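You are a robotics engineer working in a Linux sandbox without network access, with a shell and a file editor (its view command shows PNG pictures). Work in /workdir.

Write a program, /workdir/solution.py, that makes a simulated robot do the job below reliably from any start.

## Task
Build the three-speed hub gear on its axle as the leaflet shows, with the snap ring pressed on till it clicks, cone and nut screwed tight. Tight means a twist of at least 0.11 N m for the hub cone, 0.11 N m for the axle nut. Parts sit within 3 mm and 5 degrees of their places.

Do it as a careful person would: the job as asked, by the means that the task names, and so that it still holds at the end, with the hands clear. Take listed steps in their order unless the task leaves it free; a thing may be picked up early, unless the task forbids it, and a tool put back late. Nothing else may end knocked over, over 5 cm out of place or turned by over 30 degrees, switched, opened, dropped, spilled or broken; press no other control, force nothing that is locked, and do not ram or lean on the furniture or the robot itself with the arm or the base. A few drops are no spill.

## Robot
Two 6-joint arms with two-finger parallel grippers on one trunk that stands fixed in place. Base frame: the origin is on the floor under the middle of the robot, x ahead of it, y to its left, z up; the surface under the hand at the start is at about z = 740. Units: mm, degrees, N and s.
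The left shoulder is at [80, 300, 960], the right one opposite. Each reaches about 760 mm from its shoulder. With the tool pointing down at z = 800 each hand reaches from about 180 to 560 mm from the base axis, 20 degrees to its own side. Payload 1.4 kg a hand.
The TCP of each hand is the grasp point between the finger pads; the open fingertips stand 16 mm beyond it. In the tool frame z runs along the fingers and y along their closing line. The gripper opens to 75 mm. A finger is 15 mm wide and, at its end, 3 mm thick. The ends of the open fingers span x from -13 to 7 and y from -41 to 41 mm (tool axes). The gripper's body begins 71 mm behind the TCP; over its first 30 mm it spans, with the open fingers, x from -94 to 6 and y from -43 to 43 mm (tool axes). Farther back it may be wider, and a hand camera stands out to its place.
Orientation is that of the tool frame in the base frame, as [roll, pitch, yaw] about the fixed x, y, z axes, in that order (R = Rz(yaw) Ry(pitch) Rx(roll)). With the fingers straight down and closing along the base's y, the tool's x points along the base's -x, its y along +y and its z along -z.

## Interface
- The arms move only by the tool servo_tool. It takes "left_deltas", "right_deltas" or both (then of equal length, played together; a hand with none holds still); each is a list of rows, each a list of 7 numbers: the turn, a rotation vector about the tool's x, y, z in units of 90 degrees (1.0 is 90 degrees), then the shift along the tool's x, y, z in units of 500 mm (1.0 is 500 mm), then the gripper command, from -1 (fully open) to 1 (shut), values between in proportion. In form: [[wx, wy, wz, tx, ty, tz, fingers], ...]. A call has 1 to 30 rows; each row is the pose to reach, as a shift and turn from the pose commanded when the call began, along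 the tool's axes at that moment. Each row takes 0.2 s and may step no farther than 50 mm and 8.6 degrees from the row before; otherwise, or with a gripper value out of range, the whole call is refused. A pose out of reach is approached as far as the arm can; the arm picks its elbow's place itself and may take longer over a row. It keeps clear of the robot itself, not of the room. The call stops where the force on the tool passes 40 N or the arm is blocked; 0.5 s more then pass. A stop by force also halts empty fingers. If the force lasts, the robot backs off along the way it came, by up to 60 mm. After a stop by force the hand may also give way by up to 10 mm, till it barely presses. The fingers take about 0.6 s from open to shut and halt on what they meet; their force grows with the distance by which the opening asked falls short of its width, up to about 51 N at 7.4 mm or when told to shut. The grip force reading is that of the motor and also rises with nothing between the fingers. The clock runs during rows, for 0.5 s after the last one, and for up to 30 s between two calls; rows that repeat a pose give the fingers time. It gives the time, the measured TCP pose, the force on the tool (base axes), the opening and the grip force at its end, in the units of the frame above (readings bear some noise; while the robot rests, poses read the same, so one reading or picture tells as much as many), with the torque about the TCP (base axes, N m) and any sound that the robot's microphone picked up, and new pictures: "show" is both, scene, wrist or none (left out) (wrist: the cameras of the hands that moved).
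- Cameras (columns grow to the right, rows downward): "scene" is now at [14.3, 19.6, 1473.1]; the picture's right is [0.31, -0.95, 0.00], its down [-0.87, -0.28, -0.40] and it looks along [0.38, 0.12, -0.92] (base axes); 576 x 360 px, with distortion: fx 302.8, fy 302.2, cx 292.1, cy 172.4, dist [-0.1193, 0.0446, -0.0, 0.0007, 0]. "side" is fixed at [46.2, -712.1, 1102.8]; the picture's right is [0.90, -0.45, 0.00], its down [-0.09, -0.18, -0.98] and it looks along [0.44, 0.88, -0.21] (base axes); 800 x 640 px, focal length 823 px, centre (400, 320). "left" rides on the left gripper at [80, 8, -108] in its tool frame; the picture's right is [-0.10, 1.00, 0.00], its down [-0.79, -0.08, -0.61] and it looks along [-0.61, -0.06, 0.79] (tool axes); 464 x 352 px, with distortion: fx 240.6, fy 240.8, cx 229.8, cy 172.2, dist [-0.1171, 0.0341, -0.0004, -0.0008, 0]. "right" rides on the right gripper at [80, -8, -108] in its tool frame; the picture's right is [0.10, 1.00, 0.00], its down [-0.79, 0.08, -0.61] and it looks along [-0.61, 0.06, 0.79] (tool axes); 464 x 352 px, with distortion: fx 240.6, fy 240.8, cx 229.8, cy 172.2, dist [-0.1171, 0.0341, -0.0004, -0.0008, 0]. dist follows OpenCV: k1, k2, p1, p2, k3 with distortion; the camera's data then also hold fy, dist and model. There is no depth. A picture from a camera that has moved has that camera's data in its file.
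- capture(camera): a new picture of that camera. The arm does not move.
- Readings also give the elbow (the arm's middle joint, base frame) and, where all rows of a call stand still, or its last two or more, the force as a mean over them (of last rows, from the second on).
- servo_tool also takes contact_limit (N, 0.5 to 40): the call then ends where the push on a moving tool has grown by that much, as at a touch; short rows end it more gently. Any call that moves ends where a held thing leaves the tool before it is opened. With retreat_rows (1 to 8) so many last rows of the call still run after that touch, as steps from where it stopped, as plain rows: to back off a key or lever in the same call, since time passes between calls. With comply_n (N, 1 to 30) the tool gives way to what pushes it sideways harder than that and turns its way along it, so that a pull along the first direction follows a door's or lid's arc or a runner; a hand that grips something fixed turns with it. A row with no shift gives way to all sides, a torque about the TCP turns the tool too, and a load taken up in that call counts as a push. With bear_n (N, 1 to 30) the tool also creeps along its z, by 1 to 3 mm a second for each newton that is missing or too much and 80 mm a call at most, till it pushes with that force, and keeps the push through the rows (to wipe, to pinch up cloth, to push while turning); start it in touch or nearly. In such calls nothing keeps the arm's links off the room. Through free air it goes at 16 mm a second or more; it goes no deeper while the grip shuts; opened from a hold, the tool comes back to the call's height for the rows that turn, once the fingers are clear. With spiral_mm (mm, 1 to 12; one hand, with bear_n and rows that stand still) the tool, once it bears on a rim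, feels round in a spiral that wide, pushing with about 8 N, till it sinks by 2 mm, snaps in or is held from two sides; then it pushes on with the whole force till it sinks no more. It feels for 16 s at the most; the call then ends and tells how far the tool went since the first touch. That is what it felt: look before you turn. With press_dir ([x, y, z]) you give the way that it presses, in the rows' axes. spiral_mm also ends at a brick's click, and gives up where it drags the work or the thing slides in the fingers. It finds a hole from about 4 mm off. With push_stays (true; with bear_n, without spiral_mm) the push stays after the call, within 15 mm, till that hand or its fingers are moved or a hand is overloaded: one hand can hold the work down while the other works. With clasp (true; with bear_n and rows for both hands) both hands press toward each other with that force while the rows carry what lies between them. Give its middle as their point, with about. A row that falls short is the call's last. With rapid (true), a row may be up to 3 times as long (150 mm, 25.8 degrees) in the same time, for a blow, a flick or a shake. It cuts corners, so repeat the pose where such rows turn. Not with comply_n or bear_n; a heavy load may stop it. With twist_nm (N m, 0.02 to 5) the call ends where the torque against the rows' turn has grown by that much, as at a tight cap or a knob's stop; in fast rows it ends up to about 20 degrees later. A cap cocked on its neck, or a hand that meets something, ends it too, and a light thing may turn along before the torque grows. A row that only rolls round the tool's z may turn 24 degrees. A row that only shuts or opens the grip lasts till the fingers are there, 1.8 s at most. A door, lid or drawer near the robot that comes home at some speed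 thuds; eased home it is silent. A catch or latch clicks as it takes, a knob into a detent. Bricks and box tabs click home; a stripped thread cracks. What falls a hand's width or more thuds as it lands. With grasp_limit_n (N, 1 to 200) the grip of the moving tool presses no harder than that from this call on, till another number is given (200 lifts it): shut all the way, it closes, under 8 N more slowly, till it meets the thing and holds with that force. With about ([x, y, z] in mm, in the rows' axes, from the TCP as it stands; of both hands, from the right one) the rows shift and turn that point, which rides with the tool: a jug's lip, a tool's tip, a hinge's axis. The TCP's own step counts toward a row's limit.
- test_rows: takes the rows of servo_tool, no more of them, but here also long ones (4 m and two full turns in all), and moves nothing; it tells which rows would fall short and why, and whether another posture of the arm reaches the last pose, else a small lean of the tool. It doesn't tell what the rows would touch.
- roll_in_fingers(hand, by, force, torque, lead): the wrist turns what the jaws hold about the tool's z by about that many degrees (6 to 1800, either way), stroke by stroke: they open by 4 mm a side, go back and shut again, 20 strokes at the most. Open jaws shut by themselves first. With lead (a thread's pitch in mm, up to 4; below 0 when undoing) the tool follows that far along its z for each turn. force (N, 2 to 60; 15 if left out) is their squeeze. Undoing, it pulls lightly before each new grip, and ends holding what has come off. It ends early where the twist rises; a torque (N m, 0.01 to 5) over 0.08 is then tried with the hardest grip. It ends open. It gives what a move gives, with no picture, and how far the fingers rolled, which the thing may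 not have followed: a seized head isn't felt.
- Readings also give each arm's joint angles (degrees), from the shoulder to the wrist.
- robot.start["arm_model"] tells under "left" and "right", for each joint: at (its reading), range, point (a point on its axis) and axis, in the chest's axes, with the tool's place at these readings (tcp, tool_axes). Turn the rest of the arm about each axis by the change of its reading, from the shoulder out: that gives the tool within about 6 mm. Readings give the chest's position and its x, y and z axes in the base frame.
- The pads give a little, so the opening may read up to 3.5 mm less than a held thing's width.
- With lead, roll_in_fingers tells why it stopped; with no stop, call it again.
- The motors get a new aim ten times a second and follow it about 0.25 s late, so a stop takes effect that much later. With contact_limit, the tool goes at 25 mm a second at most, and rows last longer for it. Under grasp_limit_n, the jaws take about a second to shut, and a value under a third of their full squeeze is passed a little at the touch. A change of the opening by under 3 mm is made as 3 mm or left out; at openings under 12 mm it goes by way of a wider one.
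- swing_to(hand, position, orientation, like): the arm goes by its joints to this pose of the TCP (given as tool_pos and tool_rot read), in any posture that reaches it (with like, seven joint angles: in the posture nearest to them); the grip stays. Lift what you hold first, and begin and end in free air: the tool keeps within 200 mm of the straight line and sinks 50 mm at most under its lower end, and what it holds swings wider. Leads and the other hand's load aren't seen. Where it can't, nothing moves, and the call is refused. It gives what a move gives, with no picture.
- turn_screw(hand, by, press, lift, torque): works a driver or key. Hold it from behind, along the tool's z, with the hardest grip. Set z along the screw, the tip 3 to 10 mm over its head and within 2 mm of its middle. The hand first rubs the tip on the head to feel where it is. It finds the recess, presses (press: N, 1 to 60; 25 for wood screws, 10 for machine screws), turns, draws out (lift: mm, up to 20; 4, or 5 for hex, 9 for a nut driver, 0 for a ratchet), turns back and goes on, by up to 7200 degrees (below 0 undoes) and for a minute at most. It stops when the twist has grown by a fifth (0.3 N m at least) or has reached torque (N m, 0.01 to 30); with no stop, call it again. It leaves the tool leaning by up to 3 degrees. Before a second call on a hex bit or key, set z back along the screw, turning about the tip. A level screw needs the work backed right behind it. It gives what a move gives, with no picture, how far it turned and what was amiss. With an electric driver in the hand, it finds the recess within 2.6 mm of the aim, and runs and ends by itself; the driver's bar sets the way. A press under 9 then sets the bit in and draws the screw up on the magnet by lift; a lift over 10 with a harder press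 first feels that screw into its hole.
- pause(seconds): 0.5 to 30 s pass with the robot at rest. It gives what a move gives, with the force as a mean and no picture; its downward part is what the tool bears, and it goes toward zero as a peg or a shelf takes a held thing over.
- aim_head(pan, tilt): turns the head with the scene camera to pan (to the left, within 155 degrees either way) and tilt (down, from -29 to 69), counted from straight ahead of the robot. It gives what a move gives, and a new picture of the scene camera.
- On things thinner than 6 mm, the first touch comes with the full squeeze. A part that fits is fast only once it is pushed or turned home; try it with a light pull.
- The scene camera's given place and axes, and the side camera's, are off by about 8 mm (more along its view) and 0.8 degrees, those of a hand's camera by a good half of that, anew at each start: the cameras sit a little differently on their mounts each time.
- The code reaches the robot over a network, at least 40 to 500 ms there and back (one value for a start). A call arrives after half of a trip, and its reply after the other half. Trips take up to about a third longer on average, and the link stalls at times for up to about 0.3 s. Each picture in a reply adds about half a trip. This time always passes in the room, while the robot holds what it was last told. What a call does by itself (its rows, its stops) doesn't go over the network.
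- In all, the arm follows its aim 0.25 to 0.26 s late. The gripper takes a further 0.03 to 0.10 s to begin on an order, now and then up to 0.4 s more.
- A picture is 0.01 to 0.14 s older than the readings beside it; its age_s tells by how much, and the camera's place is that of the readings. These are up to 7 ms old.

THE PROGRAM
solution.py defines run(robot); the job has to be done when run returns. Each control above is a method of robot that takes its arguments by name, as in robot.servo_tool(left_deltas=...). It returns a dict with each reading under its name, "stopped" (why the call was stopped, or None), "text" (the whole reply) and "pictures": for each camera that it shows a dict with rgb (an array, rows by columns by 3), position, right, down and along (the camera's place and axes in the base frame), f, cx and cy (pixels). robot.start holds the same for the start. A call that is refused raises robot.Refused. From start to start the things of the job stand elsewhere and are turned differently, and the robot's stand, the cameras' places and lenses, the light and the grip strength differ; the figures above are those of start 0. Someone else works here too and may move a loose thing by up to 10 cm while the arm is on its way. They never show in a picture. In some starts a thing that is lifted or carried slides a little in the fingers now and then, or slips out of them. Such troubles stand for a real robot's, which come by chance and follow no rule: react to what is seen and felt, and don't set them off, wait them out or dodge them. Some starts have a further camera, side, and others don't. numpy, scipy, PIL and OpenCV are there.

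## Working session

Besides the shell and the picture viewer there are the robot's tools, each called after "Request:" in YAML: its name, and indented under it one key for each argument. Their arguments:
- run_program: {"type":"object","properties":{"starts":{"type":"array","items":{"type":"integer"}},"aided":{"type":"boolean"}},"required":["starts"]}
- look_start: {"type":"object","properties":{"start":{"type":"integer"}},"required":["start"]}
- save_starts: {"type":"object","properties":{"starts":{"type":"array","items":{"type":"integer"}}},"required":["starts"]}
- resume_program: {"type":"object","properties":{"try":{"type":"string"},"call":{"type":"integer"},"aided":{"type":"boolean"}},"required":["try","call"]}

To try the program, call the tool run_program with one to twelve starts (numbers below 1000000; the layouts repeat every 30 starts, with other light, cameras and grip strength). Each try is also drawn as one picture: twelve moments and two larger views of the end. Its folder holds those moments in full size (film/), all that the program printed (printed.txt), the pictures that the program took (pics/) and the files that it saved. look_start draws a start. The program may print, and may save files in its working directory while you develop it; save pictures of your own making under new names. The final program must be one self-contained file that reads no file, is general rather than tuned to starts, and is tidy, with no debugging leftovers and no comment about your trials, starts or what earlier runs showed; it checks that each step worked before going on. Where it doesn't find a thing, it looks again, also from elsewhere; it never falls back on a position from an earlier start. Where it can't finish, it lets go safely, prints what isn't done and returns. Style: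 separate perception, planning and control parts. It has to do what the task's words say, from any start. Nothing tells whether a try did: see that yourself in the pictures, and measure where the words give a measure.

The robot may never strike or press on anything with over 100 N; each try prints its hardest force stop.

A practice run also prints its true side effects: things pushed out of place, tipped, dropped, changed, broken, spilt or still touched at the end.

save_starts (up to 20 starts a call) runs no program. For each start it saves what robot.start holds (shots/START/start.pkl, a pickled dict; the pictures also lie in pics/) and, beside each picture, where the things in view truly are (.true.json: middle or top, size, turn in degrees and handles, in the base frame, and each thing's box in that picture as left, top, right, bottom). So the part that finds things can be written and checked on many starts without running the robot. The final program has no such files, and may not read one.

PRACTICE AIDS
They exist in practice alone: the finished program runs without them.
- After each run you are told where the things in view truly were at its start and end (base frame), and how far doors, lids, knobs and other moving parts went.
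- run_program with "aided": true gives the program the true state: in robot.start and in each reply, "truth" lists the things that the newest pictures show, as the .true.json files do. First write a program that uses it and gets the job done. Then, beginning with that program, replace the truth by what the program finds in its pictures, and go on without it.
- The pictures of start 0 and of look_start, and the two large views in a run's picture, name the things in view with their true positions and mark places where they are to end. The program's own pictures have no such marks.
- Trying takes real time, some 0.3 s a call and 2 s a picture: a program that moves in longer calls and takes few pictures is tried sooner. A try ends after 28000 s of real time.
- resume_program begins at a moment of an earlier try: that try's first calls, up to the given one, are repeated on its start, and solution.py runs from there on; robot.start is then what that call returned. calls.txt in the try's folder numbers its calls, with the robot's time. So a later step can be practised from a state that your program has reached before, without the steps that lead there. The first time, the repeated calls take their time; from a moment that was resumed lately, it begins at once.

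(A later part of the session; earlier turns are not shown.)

```bash
cd /workdir; cat src/48_survey.py src/60_arm.py
```

```text
class Part:
    """A part on the bench. While it is on the tray, home is its pose there; doubts counts how often it was missed before."""

    def __init__(self, kind, pose, home=None):
        self.kind, self.pose, self.home = kind, pose, home
        self.carrier = self.site = None
        self.doubts, self.doubted, self.secured = 0, False, False

    @property
    def middle(self):
        return apply(self.pose, UP * self.kind.height / 2)

    @property
    def body(self):
        return self.kind.shape, self.pose

    @property
    def carriers(self):
        return [] if self.carrier is None else [self.carrier, *self.carrier.carriers]

    @property
    def seated(self):
        step = self.site.step
        return abs(self.pose[2, 3] - TABLE - step.height + step.drop) < 1.6 and tilt_of(self.pose) < 4.5

    @property
    def lying(self):
        return bool(tilt_of(self.pose) > 45)


def laid(kind, spot, azimuth):
    """The pose of a part that lies on a spot with its top toward the azimuth."""
    return upright(spot, azimuth + 90) @ frame(UP * LYING[kind], rot((90, 0, 0))) @ frame(-UP * kind.height / 2)


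def settled(kind, pose):
    """The pose in which a part comes to rest that is let go on the bench."""
    spot = np.r_[apply(pose, UP * kind.height / 2)[:2], TABLE]
    return upright(spot, yaw_of(pose)) if tilt_of(pose) < 45 else laid(kind, spot, heading(pose[:3, 2]))


def resting_poses(kind, spot):
    """The ways in which a part may rest on a spot."""
    poses = [upright(spot, yaw) for yaw in np.arange(0, kind.period if kind.period and not kind.marks else 1, 22.5)]
    return poses + [laid(kind, spot, azimuth) for azimuth in np.arange(0, 180, 22.5) if kind in LYING]


def colour_match(colour, contrast):
    """How well (0 to 1) the mean tints of a patch suit a colour."""
    red, blue, light = contrast
    margins = {BRASS: [-0.22 - blue], BLUE: [blue - red - 0.2],
               DARK: [-0.3 - light, 0.24 - blue + red, blue + 0.2], SILVER: [light + 0.45, 0.24 - blue + red, blue + 0.15]}
    return float(np.clip(0.65 + 4 * min(margins[colour]), 0.1, 1))


class Backdrop:
    """A view in which the bench, the bare tray and the fixture's plate count as background."""

    def __init__(self, view, fixture, tray, known):
        self.view = view
        self.foreign = np.clip(2.2 * stands_out(view.contrast) - 0.8, 0, 1)
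        self.free = view.clear & ~silhouette(view, [*known, (FIXTURE_FITTINGS, fixture), (TRAY_FITTINGS, tray)], 3)
        for base, scale in ((TRAY, tray), (0.25, 0.5, 9)), ((FIXTURE_PLATE, fixture), (0.3, 0.3, 1.2)):
            cover = silhouette(view, [base], 1) & self.free
            if cover.sum() > 100:
                usual = np.median(view.contrast[cover], axis=0)
                unlike = np.clip(2 * np.linalg.norm((view.contrast - usual) / scale, axis=2) - 1, 0, 1)
                self.foreign = np.where(cover, np.minimum(unlike, self.foreign), self.foreign)
                self.free &= ~cover | (cv2.erode(np.uint8(cover), np.ones((5, 5))) > 0) | (view.contrast[..., 2] < -0.8)

    def shows(self, point):
        pixel = self.view.project(point)[0]
        return (self.view.inside(pixel, 8) and sample(np.uint8(self.free) * 255, pixel + ngon(4, 6)[None]).mean() > 110
                and not PEDESTAL.hides(point[None], self.view.pose[:3, 3], 5)[0])

    def likeness(self, kind, pose):
        """How well (0 to 1) a part explains the patch that it covers."""
        left, top = np.maximum(self.view.project(pose[:3, 3])[0].astype(int) - 110, 0)
        window = np.s_[top:top + 220, left:left + 220]
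        inside = np.float32(silhouette(self.view, [(kind.shape, pose)])[window])
        near = (cv2.dilate(inside, np.ones((7, 7))) > 0) & self.free[window]
        if (inside * near).sum() < max(4, 0.5 * inside.sum()):
            return 0.0
        seen, expected = self.foreign[window][near], cv2.GaussianBlur(inside, (0, 0), 0.7)[near]
        missing = np.maximum(expected - seen, 0).sum() * (0.25 if kind.colour == SILVER else 1)
        shared = np.minimum(seen, expected)
        overlap = shared.sum() / (seen.sum() + missing + 1e-6)
        tint = shared ** 3 @ self.view.contrast[window][near] / ((shared ** 3).sum() + 1e-6)
        return overlap ** 2 * colour_match(kind.colour, tint)

    def patches(self):
        """The small foreign patches: their middle pixels, their widths as angles, and their tints."""
        for pixels in blobs((self.foreign > 0.6) & self.free, 7):
            ground = self.view.on_level(pixels, TABLE)
            ahead = ground.mean(0) - self.view.pose[:3, 3]
            depth, width = np.ptp(ground @ rot(UP * heading(ahead)), axis=0)[:2]
            if width < 90 and depth < 150 and norm(ahead) < 640:
                yield pixels.mean(0), width / norm(ahead), self.view.contrast[pixels[:, 1], pixels[:, 0]].mean(0)


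def support(spot, fixture, tray):
    """The height of what a part on the spot would stand on."""
    for shape, pose, height in (TRAY, tray, 16), (TRAY, tray, 10), (FIXTURE_PLATE, fixture, 7.25):
        point = np.r_[apply(inv(pose), spot)[:2], height - 0.5]
        if shape.hides(point[None], point + 100 * UP + 1e-3, 0)[0]:
            return TABLE + height
    return TABLE


def spots(kind, patches, fixture, tray):
    """Where patches of a kind's size and colour lie on the bench."""
    seeds = []
    for view, (pixel, angle, tint) in patches:
        level = support(view.on_level(pixel, TABLE + 9 + kind.shows_at)[0], fixture, tray)
        spot = view.on_level(pixel, level + kind.shows_at)[0]
        distance = norm(spot - view.pose[:3, 3])
        if -5 - 0.3 * kind.radius < angle * distance / 2 - kind.radius < 6 and colour_match(kind.colour, tint) > 0.25:
            seeds.append([*spot[:2], level, 1 / distance])
    seeds = np.reshape(seeds, (-1, 4))
    while len(seeds):
        close = np.linalg.norm(seeds[:, None, :2] - seeds[:, :2], axis=2) < 9 + 0.4 * kind.radius
        members = close[np.argmax(close @ seeds[:, 3])]
        yield np.median(seeds[members, :3], axis=0)
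        seeds = seeds[~members]


def identify(kind, spot, backdrops):
    """How well a part of the kind, resting near the spot, suits the nearest views, and that part."""
    backdrops = sorted(backdrops, key=lambda one: norm(one.view.pose[:3, 3] - spot))
    near = list(itertools.islice((one for one in backdrops if one.shows(spot + kind.shows_at * UP)), 4))
    if not near:
        return 0.0, None
    poses = resting_poses(kind, spot)
    spans = [(6 + 0.2 * kind.radius) * one.view.focal[0] / norm(one.view.pose[:3, 3] - spot) for one in near]
    shifts = [[match(one.view, kind.shape, pose, span, step=1) for one, span in zip(near, spans)] for pose in poses]
    best = np.argmax([sum(merit for _, merit in one) for one in shifts])
    scores, places = [], []
    for one, (shift, _) in zip(near, shifts[best]):
        one.view.slack, start = 0.01, slid(one.view, poses[best], shift)
        found = fit(kind.shape, start, spread((2, 2, 0.1), (0.1, 0.1, 8), start), [one.view], reaches=(2, 2))
        scores.append(one.likeness(kind, found.pose) * found.score)
        places.append(found.pose[:3, 3])
    pose = frame(np.average(places, 0, np.square(scores) + 1e-9), poses[best][:3, :3])
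    return sum(sorted(scores)[-3:]) / (min(3, len(scores)) + 0.3), Part(kind, pose)


def within_reach(point):
    return min(norm(point[:2] - (60, side)) for side in (300, -300)) < 720 and abs(point[1]) < 680


def find_parts(views, wanted, fixture, tray, known, missed=()):
    """The likeliest parts of the wanted kinds, each with its score; those missed only once may yet be where they were."""
    backdrops = [Backdrop(view, fixture, tray, known) for view in views]
    patches = [(one.view, patch) for one in backdrops for patch in one.patches()]
    guesses = [identify(kind, spot, backdrops) for kind in wanted
               for spot in spots(kind, patches, fixture, tray) if within_reach(spot)]
    guesses = [(score * np.interp(norm((part.pose - fixture)[:2, 3]), (460, 560), (1, 0.3)), part) for score, part in guesses if part]
    guesses += [(0.1, part) for part in missed if part.doubts < 1]
    chosen = []
    for score, part in sorted(guesses, key=lambda guess: -guess[0]):
        if (score > 0.08 and sum(other.kind is part.kind for _, other in chosen) < wanted[part.kind] and
                all(norm((part.middle - other.middle)[:2]) > 0.7 * (part.kind.radius + other.kind.radius) for _, other in chosen)):
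            chosen.append((score, part))
    return chosen


def find_clutter(views, known):
    """Points on the outside of whatever else stands on the bench, and the cells that lie well within the bare bench."""
    foreign = [(stands_out(view.contrast) > 0.5) & ~silhouette(view, known, 5) for view in views]
    votes, seen = Grid.votes(views, foreign, TABLE)
    bench = cv2.morphologyEx(np.uint8(seen - votes > 0.7 * seen + 0.4), cv2.MORPH_OPEN, np.ones((7, 7)))
    standing = cv2.fillConvexPoly(np.zeros_like(bench), cv2.convexHull(cv2.findNonZero(bench)), 1)
    standing = cv2.erode(standing, np.ones((7, 7)), borderValue=0) & np.uint8(votes > 0.9)
    points = []
    for z in np.arange(TABLE + 4, TABLE + 260, 10):
        votes, seen = Grid.votes(views, foreign, z) if z < TABLE + 160 else (votes, seen)
        above = cv2.morphologyEx(standing & np.uint8(seen - votes < 0.6 + 0.1 * seen), cv2.MORPH_OPEN, np.ones((2, 2)))
        outside = (standing > cv2.erode(above, np.ones((3, 3)))) & (z > TABLE + 4)
        points.append(np.c_[Grid.CELLS[outside], np.full(outside.sum(), z)])
        standing = above
    return np.concatenate(points), Grid.CELLS[::7, ::7][cv2.erode(bench, np.ones((21, 21)))[::7, ::7] > 0]


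class Bench:
    """What is known of the things on the bench."""

    def __init__(self, calibration):
        self.calibration = calibration
        self.fixture, self.tray = calibration.places[FIXTURE], calibration.places[TRAY]
        self.on_tray = [Part(kind, self.tray @ pose, pose) for kind, pose in ON_TRAY]
        self.loose, self.built = [], [Part(AXLE, self.fixture)]
        self.clutter, self.bare = np.zeros((0, 3)), np.zeros((0, 2))

    @property
    def axle(self):
        return self.fixture[:3, 3]

    def bodies(self, without=()):
        return [(TRAY, self.tray)] + [part.body for part in self.on_tray + self.loose + self.built if part not in without]

    def riders(self, carrier):
        """The parts that turn with a part on the axle."""
        return [part for part in self.built if carrier in part.carriers]

    def move(self, part, pose):
        motion = pose @ inv(part.pose)
        for one in part, *self.riders(part):
            one.pose = motion @ one.pose

    def sites(self, step):
        """The places of a step that are still empty."""
        sites = [Site(step, carrier, offset) for carrier in self.built if carrier.kind is step.carrier for offset in step.offsets]
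        return [site for site in sites if all(norm((part.pose - site.seat())[:2, 3]) > 8 for part in self.built if part.kind is step.kind)]

    def build_in(self, part):
        site = part.site
        part.carrier = site.carrier if site.step.eccentric or site.step.period else None
        self.built.append(part)

    def true_up(self):
        """Sets the parts that sit in holes or slots exactly into them, so that errors do not add up."""
        for part in self.built[1:]:
            if part.site.step.eccentric:
                part.pose = part.site.seat(yaw_of(part.pose))

    @property
    def missing(self):
        """The parts of which it is not known where they are."""
        return PARTS_LIST - collections.Counter(part.kind for part in self.on_tray + self.loose + self.built if not part.doubted)

    def tray_shape(self, spacing):
        return loaded_tray([(part.kind, part.home) for part in self.on_tray], spacing)

    def follow_tray(self, views):
        """Finds the tray anew, should it have been moved."""
        tray = find_tray(views, self.tray_shape(2.5))
        if norm(untwist(inv(self.tray) @ tray) * (1, 1, 1, 0, 0, 2)) > 6:
            self.tray = tray
            for part in self.on_tray:
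                part.doubted = False
        for part in self.on_tray:
            part.pose = self.tray @ part.home

    def take_stock(self, views):
        """Finds the missing parts, and the clutter."""
        wanted, missed = self.missing, [part for part in self.on_tray + self.loose if part.doubted]
        self.on_tray, self.loose = ([part for part in parts if not part.doubted] for parts in (self.on_tray, self.loose))
        known = [part.body for part in self.on_tray + self.loose + self.built[1:]]
        for score, part in find_parts(views, wanted, self.fixture, self.tray, known, missed):
            note("stock", part.kind.name, score, part.middle, part.lying, yaw_of(part.pose), part in missed)
            for one in missed:
                if one.kind is part.kind and one.lying == part.lying and norm(one.middle - part.middle) < 8:
                    part = one if one.home is not None else part
            part.doubts, part.doubted = part.doubts + part.doubted, False
            (self.loose if part.home is None else self.on_tray).append(part)
        self.find_clutter(views)

    def find_clutter(self, views):
        self.clutter, self.bare = find_clutter(views, self.bodies())


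# ---------------------------------------------------------------------------
# Control: one arm
# ---------------------------------------------------------------------------

class Setback(Exception):
    """A step did not go as planned; it may be tried again."""


def camera_pose(picture):
    axes = np.array([picture["right"], picture["down"], picture["along"]], float).T
    return frame(picture["position"], Rotation.from_matrix(axes).as_matrix())


class Arm:
    """Moves one hand to true poses, making up for the friction and the softness of its joints."""

    LOST_MOTION = np.array([0.03, 0.26, 0.02, 0.58, 0.45, 0.5]) + BACKLASH
    STIFFNESS = np.radians([250, 250, 300, 10, 10, 10])
    WIDE = 75.0

    def __init__(self, robot, side):
        self.robot, self.side = robot, side
        self.sign = 1 if side == "left" else -1
        self.chain = Chain(robot.start["arm_model"][side], np.array(robot.start["chest position"]))
        self.reply = robot.start
        self.commanded = self.reading
        self.body = Body(self.chain, inv(self.reading) @ camera_pose(robot.start["pictures"][side]))
        self.aim, self.lead, self.trim = self.chain.joints(self.reading), np.zeros(6), np.zeros(6)
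        self.play = np.zeros(6)
        self.asked_opening, self.heard = self.WIDE, ""
        self.other = self.load = self.hold = None
        self.rest = self.outlook(-20, 300, 975, 0)

    @property
    def reading(self):
        R = Rotation.from_euler("xyz", self.reply[self.side + "_tool_rot"], degrees=True).as_matrix()
        return frame(self.reply[self.side + "_tool_pos"], R)

    @property
    def posture(self):
        return Posture(self.chain.joints(self.reading), self.play)

    @property
    def tool(self):
        return self.body.tool(self.posture)

    @property
    def opening(self):
        return self.reply[self.side + "_opening"]

    @property
    def gripping(self):
        return self.asked_opening == 0 and self.opening > 1.5

    @property
    def clicked(self):
        return "snap" in self.heard or "click" in self.heard

    @property
    def stance(self):
        return Stance(self.body, self.posture, self.opening)

    def outlook(self, inward, reach, height, pitch, twisted=0):
        """Joint readings for a pose given by its bearing toward the other arm and its distance from the shoulder."""
        position = np.r_[self.chain.base[:2] + direction(-self.sign * inward)[:2] * reach, height]
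        return self.chain.joints(leaning(position, -self.sign * (inward + twisted), pitch))

    def _take(self, reply):
        before = self.posture.joints
        self.reply = self.other.reply = reply
        self.heard += str(reply.get("heard", ""))
        self.play = np.clip(self.play + (self.posture.joints - before) / BACKLASH, -1, 1)
        return reply

    def look(self, still=False):
        if not still:
            self._take(self.robot.pause(seconds=0.5))
        picture = self.robot.capture(camera=self.side)["pictures"][self.side]
        return HandView(picture, self.stance, self.other.stance)

    def reset(self, joints):
        """Swings to the joint readings through free air, which also makes the commanded pose known."""
        goal = self.chain.tool(joints)
        angles = Rotation.from_matrix(goal[:3, :3]).as_euler("xyz", degrees=True)
        try:
            self._take(self.robot.swing_to(hand=self.side, position=goal[:3, 3].tolist(), orientation=angles.tolist()))
        except self.robot.Refused:
            return
        self.commanded, self.aim, self.lead = goal, joints, np.zeros(6)

    def _send(self, commands, **options):
        """Plays joint commands as rows."""
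        poses = [self.commanded]
        for goal in map(self.chain.tool, commands):
            step = untwist(inv(poses[-1]) @ goal)
            n, start = math.ceil(max(norm(step[:3]) / 45, norm(step[3:]) / 8, 1)), poses[-1]
            poses += [between(start, goal, (k + 1) / n) for k in range(n)]
        fingers = 1 - 2 * self.asked_opening / self.WIDE
        for first in range(1, len(poses), 30):
            chunk = poses[first:first + 30]
            steps = [untwist(inv(self.commanded) @ pose) for pose in chunk]
            rows = [[*(step[3:] / 90).tolist(), *(step[:3] / 500).tolist(), fingers] for step in steps]
            reply = self._take(self.robot.servo_tool(**{self.side + "_deltas": rows}, show="none", **options))
            self.commanded = chunk[-1]
            if reply["stopped"] or any(key.startswith(self.side + " hand") for key in reply):
                self.commanded = self.reading
                self.aim, self.lead, self.trim = self.chain.joints(self.reading), np.zeros(6), np.zeros(6)
                raise Setback(f"the {self.side} arm stopped: {reply['stopped'] or 'out of reach'}")

    def follow(self, path, push=0.0, **options):
        """Runs through joint readings, one a row, and pushes down with so many newtons on the way."""
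        commands, run = [], np.zeros(6)
        for joints, force in zip(path, np.broadcast_to(push, len(path))):
            step = joints + self.trim - self.aim
            self.lead = np.clip(self.lead + 8 * step, -self.LOST_MOTION, self.LOST_MOTION)
            self.aim, run = joints + self.trim, np.where(step * run < 0, step, run + step)
            commands.append(self.aim + self.lead + self.chain.torques(joints, -force * UP) / self.STIFFNESS)
        self._send(commands, **options)
        self.play = np.where(np.abs(run) > 0.8, np.sign(run), self.play)

    def swing(self, *stops):
        """Moves by the joints through the stops, easing in and out."""
        stops = np.array([self.aim - self.trim, *stops])
        self.trim = self.trim * (self.load is not None) * (0, 0, 0, 1, 0, 0)
        way = np.r_[0, np.cumsum(np.abs(np.diff(stops, axis=0)).max(1) + 1e-6)]
        parts = eased(math.ceil(way[-1] / 5) + 2) * way[-1]
        self.follow(np.array([np.interp(parts, way, joint) for joint in stops.T]).T)

    @property
    def goal(self):
        """The true pose that the tool was last sent to."""
        return self.body.tool_at(self.aim - self.trim)

    def trace(self, poses, push=0.0, **options):
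        """Runs through true tool poses, one a row."""
        path = [self.body.joints(pose) for pose in poses]
        if path[-1][2] < 6 or self.chain.margin(path[-1]) < 0:
            raise Setback(f"the {self.side} arm does not reach")
        self.follow(path, push, **options)

    def glide(self, goal, speed=60.0, **options):
        """Moves the tool along a straight line, at so many millimetres a second."""
        start = self.goal
        step = untwist(inv(start) @ goal)
        n = math.ceil(max(norm(step[:3]) / (0.2 * speed), norm(step[3:]) / 4)) + 1
        self.trace([between(start, goal, part) for part in eased(n)], **options)

    def learn(self, share=0.7):
        """Takes a share of what the joints fall short of their aim in free air into the trim."""
        change = share * (self.aim - self.trim - self.body.joints(self.tool))
        self.trim = np.clip(self.trim + change, -4, 4)

    def settle(self, goal, within=1.0, tries=2, speed=60.0):
        """Glides to a pose in free air and trims the joints till the readings agree."""
        self.glide(goal, speed)
        for _ in range(tries):
            if norm(apply(self.tool, FINGERTIP[0]) - apply(goal, FINGERTIP[0])) < within:
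                break
            self.learn()
            self.trace([goal] * 2)

    def grip(self, opening, **options):
        self.asked_opening = float(np.clip(opening, 0, self.WIDE))
        self._send([self.chain.joints(self.commanded)] * 3, **options)


def eased(n):
    parts = np.arange(1, n + 1) / n
    return parts - 0.7 * np.sin(2 * np.pi * parts) / (2 * np.pi)
```

```bash
cd /workdir; cat src/50_planning.py
```

```text
# ---------------------------------------------------------------------------
# Planning: grasps, clear ways and places to watch from
# ---------------------------------------------------------------------------

Grip = collections.namedtuple("Grip", "width tip pitch force")
Grip.__doc__ = "Width between the pads, height of the fingertips on the part, the pitch that suits best, and the squeeze."
GRIPS = {CAGE: Grip(47.2, 10, 47, 45), PIN: Grip(5, 19, 44, 35), PINION: Grip(14.8, 1.5, 36, 45),
         PLATE: Grip(44, 0, 36, 45), CLUTCH: Grip(15, 8, 28, 45), GEAR_RING: Grip(56, 24, 32, 50),
         SPRING: Grip(14, 8, 28, 45), PAWL: Grip(12, 8, 44, 40), BALL_RING: Grip(58, 8, 28, 50),
         DRIVER: Grip(35.2, 17, 28, 45), SPROCKET: Grip(58, -2, 20, 45), SNAP_RING: Grip(43.9, 1, 20, 45),
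         RACE: Grip(23.6, 1.2, 24, 35), CONE: Grip(24.8, 4, 20, 45), NUT: Grip(17, 2.5, 20, 45)}
HOVER = 45.0
GAP_AT_AXLE, GRAZING = 0.5, -1.0
STEEP, TIPPING, TIPPED = (20, 10, 30, 0, 40, -10, 48, -20, 55, -30), -34, 47


def grasp(part, azimuth, pitch):
    """The tool pose at which the fingertips pinch a part; one that lies is taken near its top if it is to be stood up."""
    kind, R = part.kind, leaning(UP, azimuth, pitch)[:3, :3]
    point = part.pose[:3, 3] + UP * max(GRIPS[kind].tip, 0.8 if part.pose[2, 3] < TABLE + 15 else -9)
    if part.lying:
        point = part.middle + direction(azimuth) * kind.height / 10 * (pitch == TIPPING) - UP * min(LYING[kind] + 0.3, 5)
    share, tips = np.clip(0.5 + pitch / 60, 0.1, 0.9), FINGERTIP @ R.T
    return frame(point - np.r_[(share * tips[0] + (1 - share) * tips[1])[:2], tips[:, 2].min()], R)


def grasp_azimuths(part, pitch, anyhow=False):
    """The azimuths from which the fingers close squarely on a part; anyhow adds those at which it turns to suit them."""
    if part.lying:
        square = heading(part.pose[:3, 2]) + np.arange(0, 359.9, 360 if part.kind is PAWL and pitch == TIPPING else 180)
        return np.add.outer(square, (0, -15, 15, -28, 28) if anyhow else 0).ravel()
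    if anyhow and part.kind is PAWL:
        return yaw_of(part.pose) + np.add.outer((0, 180), (90, 80, 100, 0, -18, 18, -35, 35)).ravel()
    step, phase = {PAWL: (180, 90), NUT: (60, 0), SPROCKET: (180 / 13, 7)}.get(part.kind, (12, -yaw_of(part.pose)))
    return yaw_of(part.pose) + phase + np.arange(0, 359.9, step)


def twist_in_grip(part, tool):
    """By how many degrees the closing fingers turn a part about the vertical."""
    if part.lying:
        return wrap(azimuth_of(tool) - heading(part.pose[:3, 2]), 180)
    return wrap(azimuth_of(tool) - yaw_of(part.pose), 90) if part.kind is PAWL else 0.0


def hold_of(part, tool):
    """A part's pose in the tool frame once the fingers have shut on it."""
    hold = inv(tool) @ turned(part.pose, UP * twist_in_grip(part, tool), part.middle)
    return shifted(hold, (0, -apply(hold, UP * part.kind.height / 2)[1], 0))


def width_in(kind, hold):
    """The width of a held part between the pads."""
    return 5 if kind is PAWL and abs(hold[1, 1]) > 0.7 else GRIPS[kind].width


@functools.lru_cache(maxsize=None)
def hand_planes(opening):
    """The bounding planes of the hand's bodies, those of all but the fingers with an allowance."""
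    solids = [planes + (0, 0, 0, -3 * (corners[:, 2].min() < -100)) for planes, corners in hand_shape(opening).solids]
    return np.concatenate(solids), np.cumsum([0] + [len(planes) for planes in solids[:-1]])


class Room:
    """The free space round one hand."""

    def __init__(self, bodies, points=()):
        self.points = np.concatenate([apply(pose, shape.cloud) for shape, pose in bodies] + list(points))
        self.tree = cKDTree(self.points)

    def clearance(self, tool, opening, load=None):
        """About how far (up to 30 mm) the hand, and the load that it holds, keep from everything."""
        planes, starts = hand_planes(round(opening))
        near = self.points[self.tree.query_ball_point(apply(tool, (0, 0, -95)), 165)]
        gap = min(30, apply(tool, np.concatenate(hand_shape(round(opening)).hulls[6:]))[:, 2].min() - TABLE - 3)
        if len(near):
            near = apply(inv(tool), near)
            near = near[(np.abs(near[:, 1]) < 92) & (near[:, 2] < 47)]
            gap = np.maximum.reduceat(near @ planes[:, :3].T + planes[:, 3], starts, axis=1).min(initial=gap)
        if load is not None:
            gap = min(gap, self.tree.query(apply(tool, load), distance_upper_bound=30)[0].min())
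        return gap


def arm_cloud(arm, joints=None):
    """Points on the hand and the forearm, grown a little."""
    frames = arm.chain.frames((arm.posture.joints if joints is None else joints) + arm.body.errors[:6])
    links = [a + np.outer(np.linspace(0, 1, 8), b - a) for a, b in zip(frames[1:4, :3, 3], frames[2:5, :3, 3])]
    around = np.r_[np.eye(3), -np.eye(3)] * 45
    hand = hand_shape(round(arm.opening / 25) * 25).cloud
    outward = (hand - hand.mean(0)) / np.linalg.norm(hand - hand.mean(0), axis=1)[:, None]
    return np.r_[apply(frames[6], hand + 10 * outward), (np.concatenate(links)[:, None] + around).reshape(-1, 3)]


Way = collections.namedtuple("Way", "arm pick place opening anyhow", defaults=(False,))


class Planner:
    """Chooses how to take a part and how to bring it to its place."""

    def __init__(self, bench, arms):
        self.bench, self.arms = bench, arms

    def room(self, without=(), other=None):
        return Room([(PEDESTAL, np.eye(4))] + self.bench.bodies(without),
                    [self.bench.clutter] + ([] if other is None else [arm_cloud(other)]))

    @staticmethod
    def reaches(arm, tool, margin=4):
        joints = arm.body.joints(tool)
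        return arm.chain.margin(joints) > margin and joints[2] > 2.5 * margin + 5

    def highest(self, arm, tool, rise):
        """The tool pose raised by so much, or as far as the arm reaches."""
        heights = np.linspace(0, rise, math.ceil(rise / 5) + 1)[1:] if rise > 0 else []
        return raised(tool, max(itertools.takewhile(lambda height: self.reaches(arm, raised(tool, height), 2), heights), default=0))

    def leeway(self, arm, room, tool, opening, rise):
        """How far the hand keeps from everything as it comes straight down to the pose from so high above it."""
        least = 30 if all(self.reaches(arm, raised(tool, height)) for height in (0, rise)) else -30
        for height in 0, 8, 18, 30, rise:
            if least > -2:
                least = min(least, room.clearance(raised(tool, height), opening) - 0.04 * height)
        return least

    @staticmethod
    def strain(arm, tool):
        """A cost for poses at which the arm is nearly stretched."""
        return 0.5 * max(0, 45 - arm.body.joints(tool)[2])

    @staticmethod
    def askew(arm, tool):
        """By how many degrees the hand points away from straight out."""
        return wrap(azimuth_of(tool) - heading(tool[:3, 3] - arm.chain.base))

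    def picks(self, part, pitches, anyhow=False):
        """All grasps on a part that an arm reaches, each with its cost."""
        for arm, pitch in itertools.product(self.arms, pitches):
            for tool in (grasp(part, azimuth, pitch) for azimuth in grasp_azimuths(part, pitch, anyhow)):
                if abs(self.askew(arm, tool)) < (105 if anyhow else 75) and self.reaches(arm, tool):
                    yield (abs(pitch - pitches[0]) + 0.12 * abs(self.askew(arm, tool)) + abs(twist_in_grip(part, tool))
                           + 0.3 * self.strain(arm, tool)), arm, tool

    def placings(self, arm, site, hold):
        """The tool poses that seat a held part, each with its cost, the handiest first."""
        found = []
        for yaw in np.arange(0, 359.9, site.step.period or 8):
            seat = site.seat(yaw)
            tool = seat @ inv(hold)
            askew, aside = abs(self.askew(arm, tool)), site.step.eccentric * abs(wrap(azimuth_of(tool) - heading(self.bench.axle - seat[:3, 3])))
            if askew < 46 and aside < 21:
                found.append((0.2 * askew + 0.3 * aside + self.strain(arm, raised(tool, 20)), tool))
        return sorted(found, key=lambda one: one[0])

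    def seats(self, arm, room, step, tool, gap=GAP_AT_AXLE):
        """Whether the hand can bring the part of a step down to the tool pose."""
        rise = max(step.entries) - step.height + (35 if step.eccentric else 10)
        return self.leeway(arm, room, tool, loose_for(step.kind), rise) > gap

    def placing(self, arm, room, site, hold, gaps=(GAP_AT_AXLE, GRAZING)):
        tools = [tool for _, tool in self.placings(arm, site, hold)]
        return next((tool for gap in gaps for tool in tools if self.seats(arm, room, site.step, tool, gap)), None)

    def presented(self, arm, site):
        """The site as it will be once its carrier is turned to face the arm."""
        if not site.step.eccentric:
            return site
        axle, carrier = self.bench.axle, site.carrier
        turn = heading(arm.chain.base - axle) - heading(site.seat()[:3, 3] - axle)
        return site._replace(carrier=Part(carrier.kind, turned(carrier.pose, UP * turn, axle)))

    def way(self, part, site, without=()):
        """The handiest grasp that takes the part from where it stands to the site."""
        root = site.movable[:1] * site.step.eccentric
        room, options = self.room([part, *without, *(self.bench.riders(root[0]) if root else ())]), []
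        for cost, arm, pick in self.picks(part, pitches_for(part.kind)):
            options += [(cost + more, arm, pick, place) for more, place in self.placings(arm, self.presented(arm, site), inv(pick) @ part.pose)[:1]]
        for _, arm, pick, place in sorted(options, key=lambda option: option[0]):
            if self.leeway(arm, room, pick, wide_for(part.kind), HOVER) > 5 and self.seats(arm, room, site.step, place):
                return Way(arm, pick, place, wide_for(part.kind))
        return None

    def set_downs(self, arm, part, hold, pitch):
        """The tool poses of a pitch that put a held part on a bare spot, the handiest first, and its poses there."""
        room, axle, bare = self.room([part]), self.bench.axle, self.bench.bare
        gaps = room.tree.query(np.c_[bare, np.full(len(bare), TABLE + 8)])[0] - part.kind.radius
        reaches = np.array([np.linalg.norm(bare - one.chain.base[:2], axis=1) for one in self.arms])
        costs = np.abs(reaches.min(0) - 420) + 0.4 * np.linalg.norm(bare - axle[:2], axis=1) - 3 * np.minimum(gaps, 60)
        spots = bare[[i for i in np.argsort(costs) if gaps[i] > 28]]
        while len(spots):
            spot, spots = spots[0], spots[np.linalg.norm(spots - spots[0], axis=1) > 50]
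            for askew in 0, -30, 30, -60, 60, -90, 90:
                tool = leaning((0, 0, 0), heading(spot - arm.chain.base[:2]) + askew, pitch)
                corners = apply(tool @ hold, np.concatenate(part.kind.shape.hulls))
                tool = shifted(tool, np.r_[spot - corners.mean(0)[:2], TABLE - corners[:, 2].min()])
                if self.leeway(arm, room, tool, wide_for(part.kind), HOVER) > 3:
                    yield tool, Part(part.kind, settled(part.kind, tool @ hold))

    def safe_picks(self, part, pitches, room, arms=None):
        """The grasps on a part that keep clear of everything else; those with little room to spare come last."""
        tight = []
        for _, arm, pick in sorted(self.picks(part, pitches, anyhow=True), key=lambda option: option[0]):
            for opening in (wide_for(part.kind), wide_for(part.kind) - 6) * (arm in (arms or self.arms)):
                leeway = self.leeway(arm, room, pick, opening, HOVER)
                if leeway > 5:
                    yield Way(arm, pick, None, opening, True)
                    break
                if leeway > 0:
                    tight.append((leeway + opening / 4, Way(arm, pick, None, opening, True)))
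        yield from (way for _, way in sorted(tight, key=lambda option: -option[0]))

    def detour(self, part, site=None):
        """A way to a bare spot, if possible one from which the part can go on to the site or be stood up."""
        def ready(moved):
            if moved.lying:
                return any(abs(twist_in_grip(moved, way.pick)) < 1 for way in self.safe_picks(moved, [TIPPING], room))
            if site is None:
                return any(itertools.islice(self.safe_picks(moved, STEEP[:1], self.later_room(part)), 1))
            return self.way(moved, site, [part])

        room, fallback = self.room([part]), None
        for pitches in ([TIPPING], STEEP)[not part.lying:]:
            ways = [way for arm in self.arms for way in itertools.islice(self.safe_picks(part, pitches, room, [arm]), 1)]
            for way in sorted(ways, key=lambda way: -min(6, self.leeway(way.arm, room, way.pick, way.opening, HOVER)) + abs(pitch_of(way.pick) - pitches[0]) / 20):
                pitch = pitch_of(way.pick) if pitches is STEEP else TIPPED
                for place, moved in itertools.islice(self.set_downs(way.arm, part, hold_of(part, way.pick), pitch), 50):
                    if ready(moved):
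                        return way._replace(place=place)
                    fallback = fallback or way._replace(place=place)
        if fallback is None:
            raise Setback(f"there is no way to take the {part.kind.name}")
        return fallback

    def later_room(self, part):
        """The room round a part as it will be when its turn has come."""
        earlier = list(itertools.takewhile(lambda step: step.kind is not part.kind, LEAFLET))
        stack = [(step.kind.shape, upright((*self.bench.axle[:2], TABLE + step.height))) for step in earlier]
        gone = [one for one in self.bench.loose + self.bench.on_tray if any(step.kind is one.kind for step in earlier)]
        return Room([(PEDESTAL, np.eye(4))] + self.bench.bodies([part, *gone]) + stack, [self.bench.clutter])

    def endangered(self):
        """A loose part that can be taken now, but hardly once the stack has grown."""
        def leeway(part, room):
            way = next(self.safe_picks(part, STEEP, room), None)
            return -9 if way is None else self.leeway(way.arm, room, way.pick, way.opening, HOVER)

        near = (part for part in self.bench.loose if norm((part.middle - self.bench.axle)[:2]) < 170)
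        return next((part for part in near if leeway(part, self.later_room(part)) < min(4, leeway(part, self.room([part])) - 2)), None)

    def by_nearness(self):
        return sorted(self.arms, key=lambda arm: norm((arm.chain.base - self.bench.axle)[:2]))

    def on_axle(self, part, azimuth, pitch):
        """The tool pose that holds a part squarely on the axle."""
        return grasp(Part(part.kind, upright((*self.bench.axle[:2], part.pose[2, 3]))), azimuth, pitch)

    def stroke(self, arms, part, widest, spans):
        """An arm, a pitch and the bearings between which it can turn a part on the axle, by the first of the spans that fits."""
        room = self.room([part])

        @functools.lru_cache(maxsize=None)
        def ends(arm, pitch):
            def free(azimuth):
                return self.leeway(arm, room, self.on_axle(part, azimuth, pitch), wide_for(part.kind), 30) > GAP_AT_AXLE

            ahead = heading(self.bench.axle - arm.chain.base)
            return [[np.nan, *itertools.takewhile(free, ahead + side * np.arange(0, widest + 1, 5))][-1] for side in (-1, 1)]

        for span, arm, pitch in itertools.product(spans, arms, pitches_for(part.kind)):
            low, high = ends(arm, pitch)
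            if high - low >= span - 1:
                return arm, pitch, low, high
        raise Setback(f"no hand can turn the {part.kind.name}")

    def vantage(self, arm, joints):
        """The swivel (in joint readings) to a place beside a hovering hand, from where its camera gains depth."""
        room = self.room(other=arm.other)
        step = np.eye(6)[0] * np.degrees(10 / norm((arm.body.tool_at(joints)[:3, 3] - arm.chain.base)[:2]))

        def free(side):
            steps = (joints + side * k * step for k in range(1, 10))
            return len(list(itertools.takewhile(lambda q: room.clearance(arm.body.tool_at(q), 60) > 8, steps)))

        near = np.sign(arm.aim[0] - joints[0])
        side = max((near, -near), key=free)
        return side * free(side) * step

    def lifted(self, arm, joints):
        """Joint readings for a pose high above this one, drawn in as far as need be."""
        tool = arm.body.tool_at(joints)
        inward = -direction(heading(tool[:3, 3] - arm.chain.base))
        for back, steeper in sorted(itertools.product(range(-120, 241, 30), range(-30, 31, 10)), key=lambda x: abs(x[0]) + 3 * abs(x[1])):
            high = shifted(turned(tool, np.cross(UP, inward) * steeper, tool[:3, 3]), inward * back + UP * max(0, TABLE + 225 - tool[2, 3]))
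            if self.reaches(arm, high):
                return arm.body.joints(high)
        return joints

    def route(self, arm, goal, load=None):
        """Joint readings through which the arm swings to the goal clear of everything."""
        room, start = self.room([arm.load], arm.other), arm.aim

        def gap(joints):
            return room.clearance(arm.body.tool_at(joints), arm.opening, load)

        def worst(stops):
            """The least gap on the way; near the ends, where the hand has to be close to things, gaps count for more."""
            least = 20
            for a, b in zip(stops, stops[1:]):
                for q in np.linspace(a, b, math.ceil(np.abs(b - a).max() / 1.5) + 2)[1:-1]:
                    due = min(20, *(free + 0.5 * np.abs(q - end).max() for end, free in ends))
                    least = min(least, gap(q) + 20 - due)
                    if least < 10:
                        return least
            return least

        ends = [(start, gap(start) - 3), (goal, gap(goal) - 3)]
        up, over = self.lifted(arm, start), self.lifted(arm, goal)
        back = [np.r_[q[0], arm.rest[1:]] for q in (start, goal)]
        best = 10, None
        for vias in [], [up], [over], [up, over], [up, *back, over], [*back, over], [up, *back], back:
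            best = max(best, (worst([start, *vias, goal]), [*vias, goal]), key=lambda one: one[0])
            if best[0] >= 20:
                break
        if best[1] is None:
            raise Setback(f"the {arm.side} arm has no clear way")
        return best[1]

    def close_ups(self, arm):
        """Tool poses like those of the work, from which a hand sees the fixture or the tray."""
        room, fixture, tray = self.room(), self.bench.axle + 120 * UP, apply(self.bench.tray, (-30, 20, 95))
        for target, short, pitch, askew in ((tray, 40, 24, 0), (tray, 40, 44, 0), (fixture, 80, 45, -35), (fixture, 80, 25, -35),
                                            (fixture, 80, 25, 0), (fixture, 80, 45, 0), (fixture, 80, 45, 35), (fixture, 80, 25, 35)):
            azimuth = heading(target - arm.chain.base) + askew * -arm.sign
            tools = (leaning(target - direction(azimuth) * (short + back) + UP * rise, azimuth, pitch) for rise in (0, 30) for back in (0, 30, 60))
            yield from itertools.islice((tool for tool in tools if self.reaches(arm, tool, 8) and room.clearance(tool, arm.WIDE) > 25), 1)

    def lookout(self, arm, tools, points):
        """Joint readings from which the idle arm sees the points well while the other hand works at the tool poses."""
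        busy = [arm_cloud(arm.other, arm.other.body.joints(tool)) for tool in tools]
        room, target, options = Room([(PEDESTAL, np.eye(4))] + self.bench.bodies(), [self.bench.clutter] + busy), np.mean(points, 0), []
        ahead, working = heading(target - arm.chain.base), azimuth_of(tools[-1])
        for distance, swing, aside, down in itertools.product((190, 210, 230, 255, 285, 330, 420), range(-60, 61, 15), (-30, 0, 30), (22, 32)):
            across = abs(math.sin(math.radians(ahead + swing - working)))
            tool = leaning(target, ahead + swing + aside, 52.3 - down + (8 if aside else 20))
            eye = target - distance * (direction(ahead + swing) * math.cos(math.radians(down)) - UP * math.sin(math.radians(down)))
            options.append((min(across, 0.9) / (distance + 60) * (1 + abs(aside) / 200 + down / 400), shifted(tool, eye - (tool @ arm.body.mount)[:3, 3])))
        for _, tool in sorted(options, key=lambda option: -option[0]):
            if self.reaches(arm, tool) and room.clearance(tool, 0) > 20:
                eye = (tool @ arm.body.mount)[:3, 3]
                if not hand_shape(0, False).hides(apply(inv(tool), points), apply(inv(tool), eye), 3).any():
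                    return arm.body.joints(tool)
        raise Setback("there is no place to watch from")


def pitches_for(kind):
    best = GRIPS[kind].pitch
    return [best + change for change in (0, 3, -3, 6, -6, 10, -10, 14, 18, 22) if best + change <= 52]


def loose_for(kind):
    """The opening that lets a part go."""
    return max(13, GRIPS[kind].width + 7)


def wide_for(kind):
    """The opening with which the fingers come down round a part."""
    return min(Arm.WIDE, GRIPS[kind].width + 16)
```

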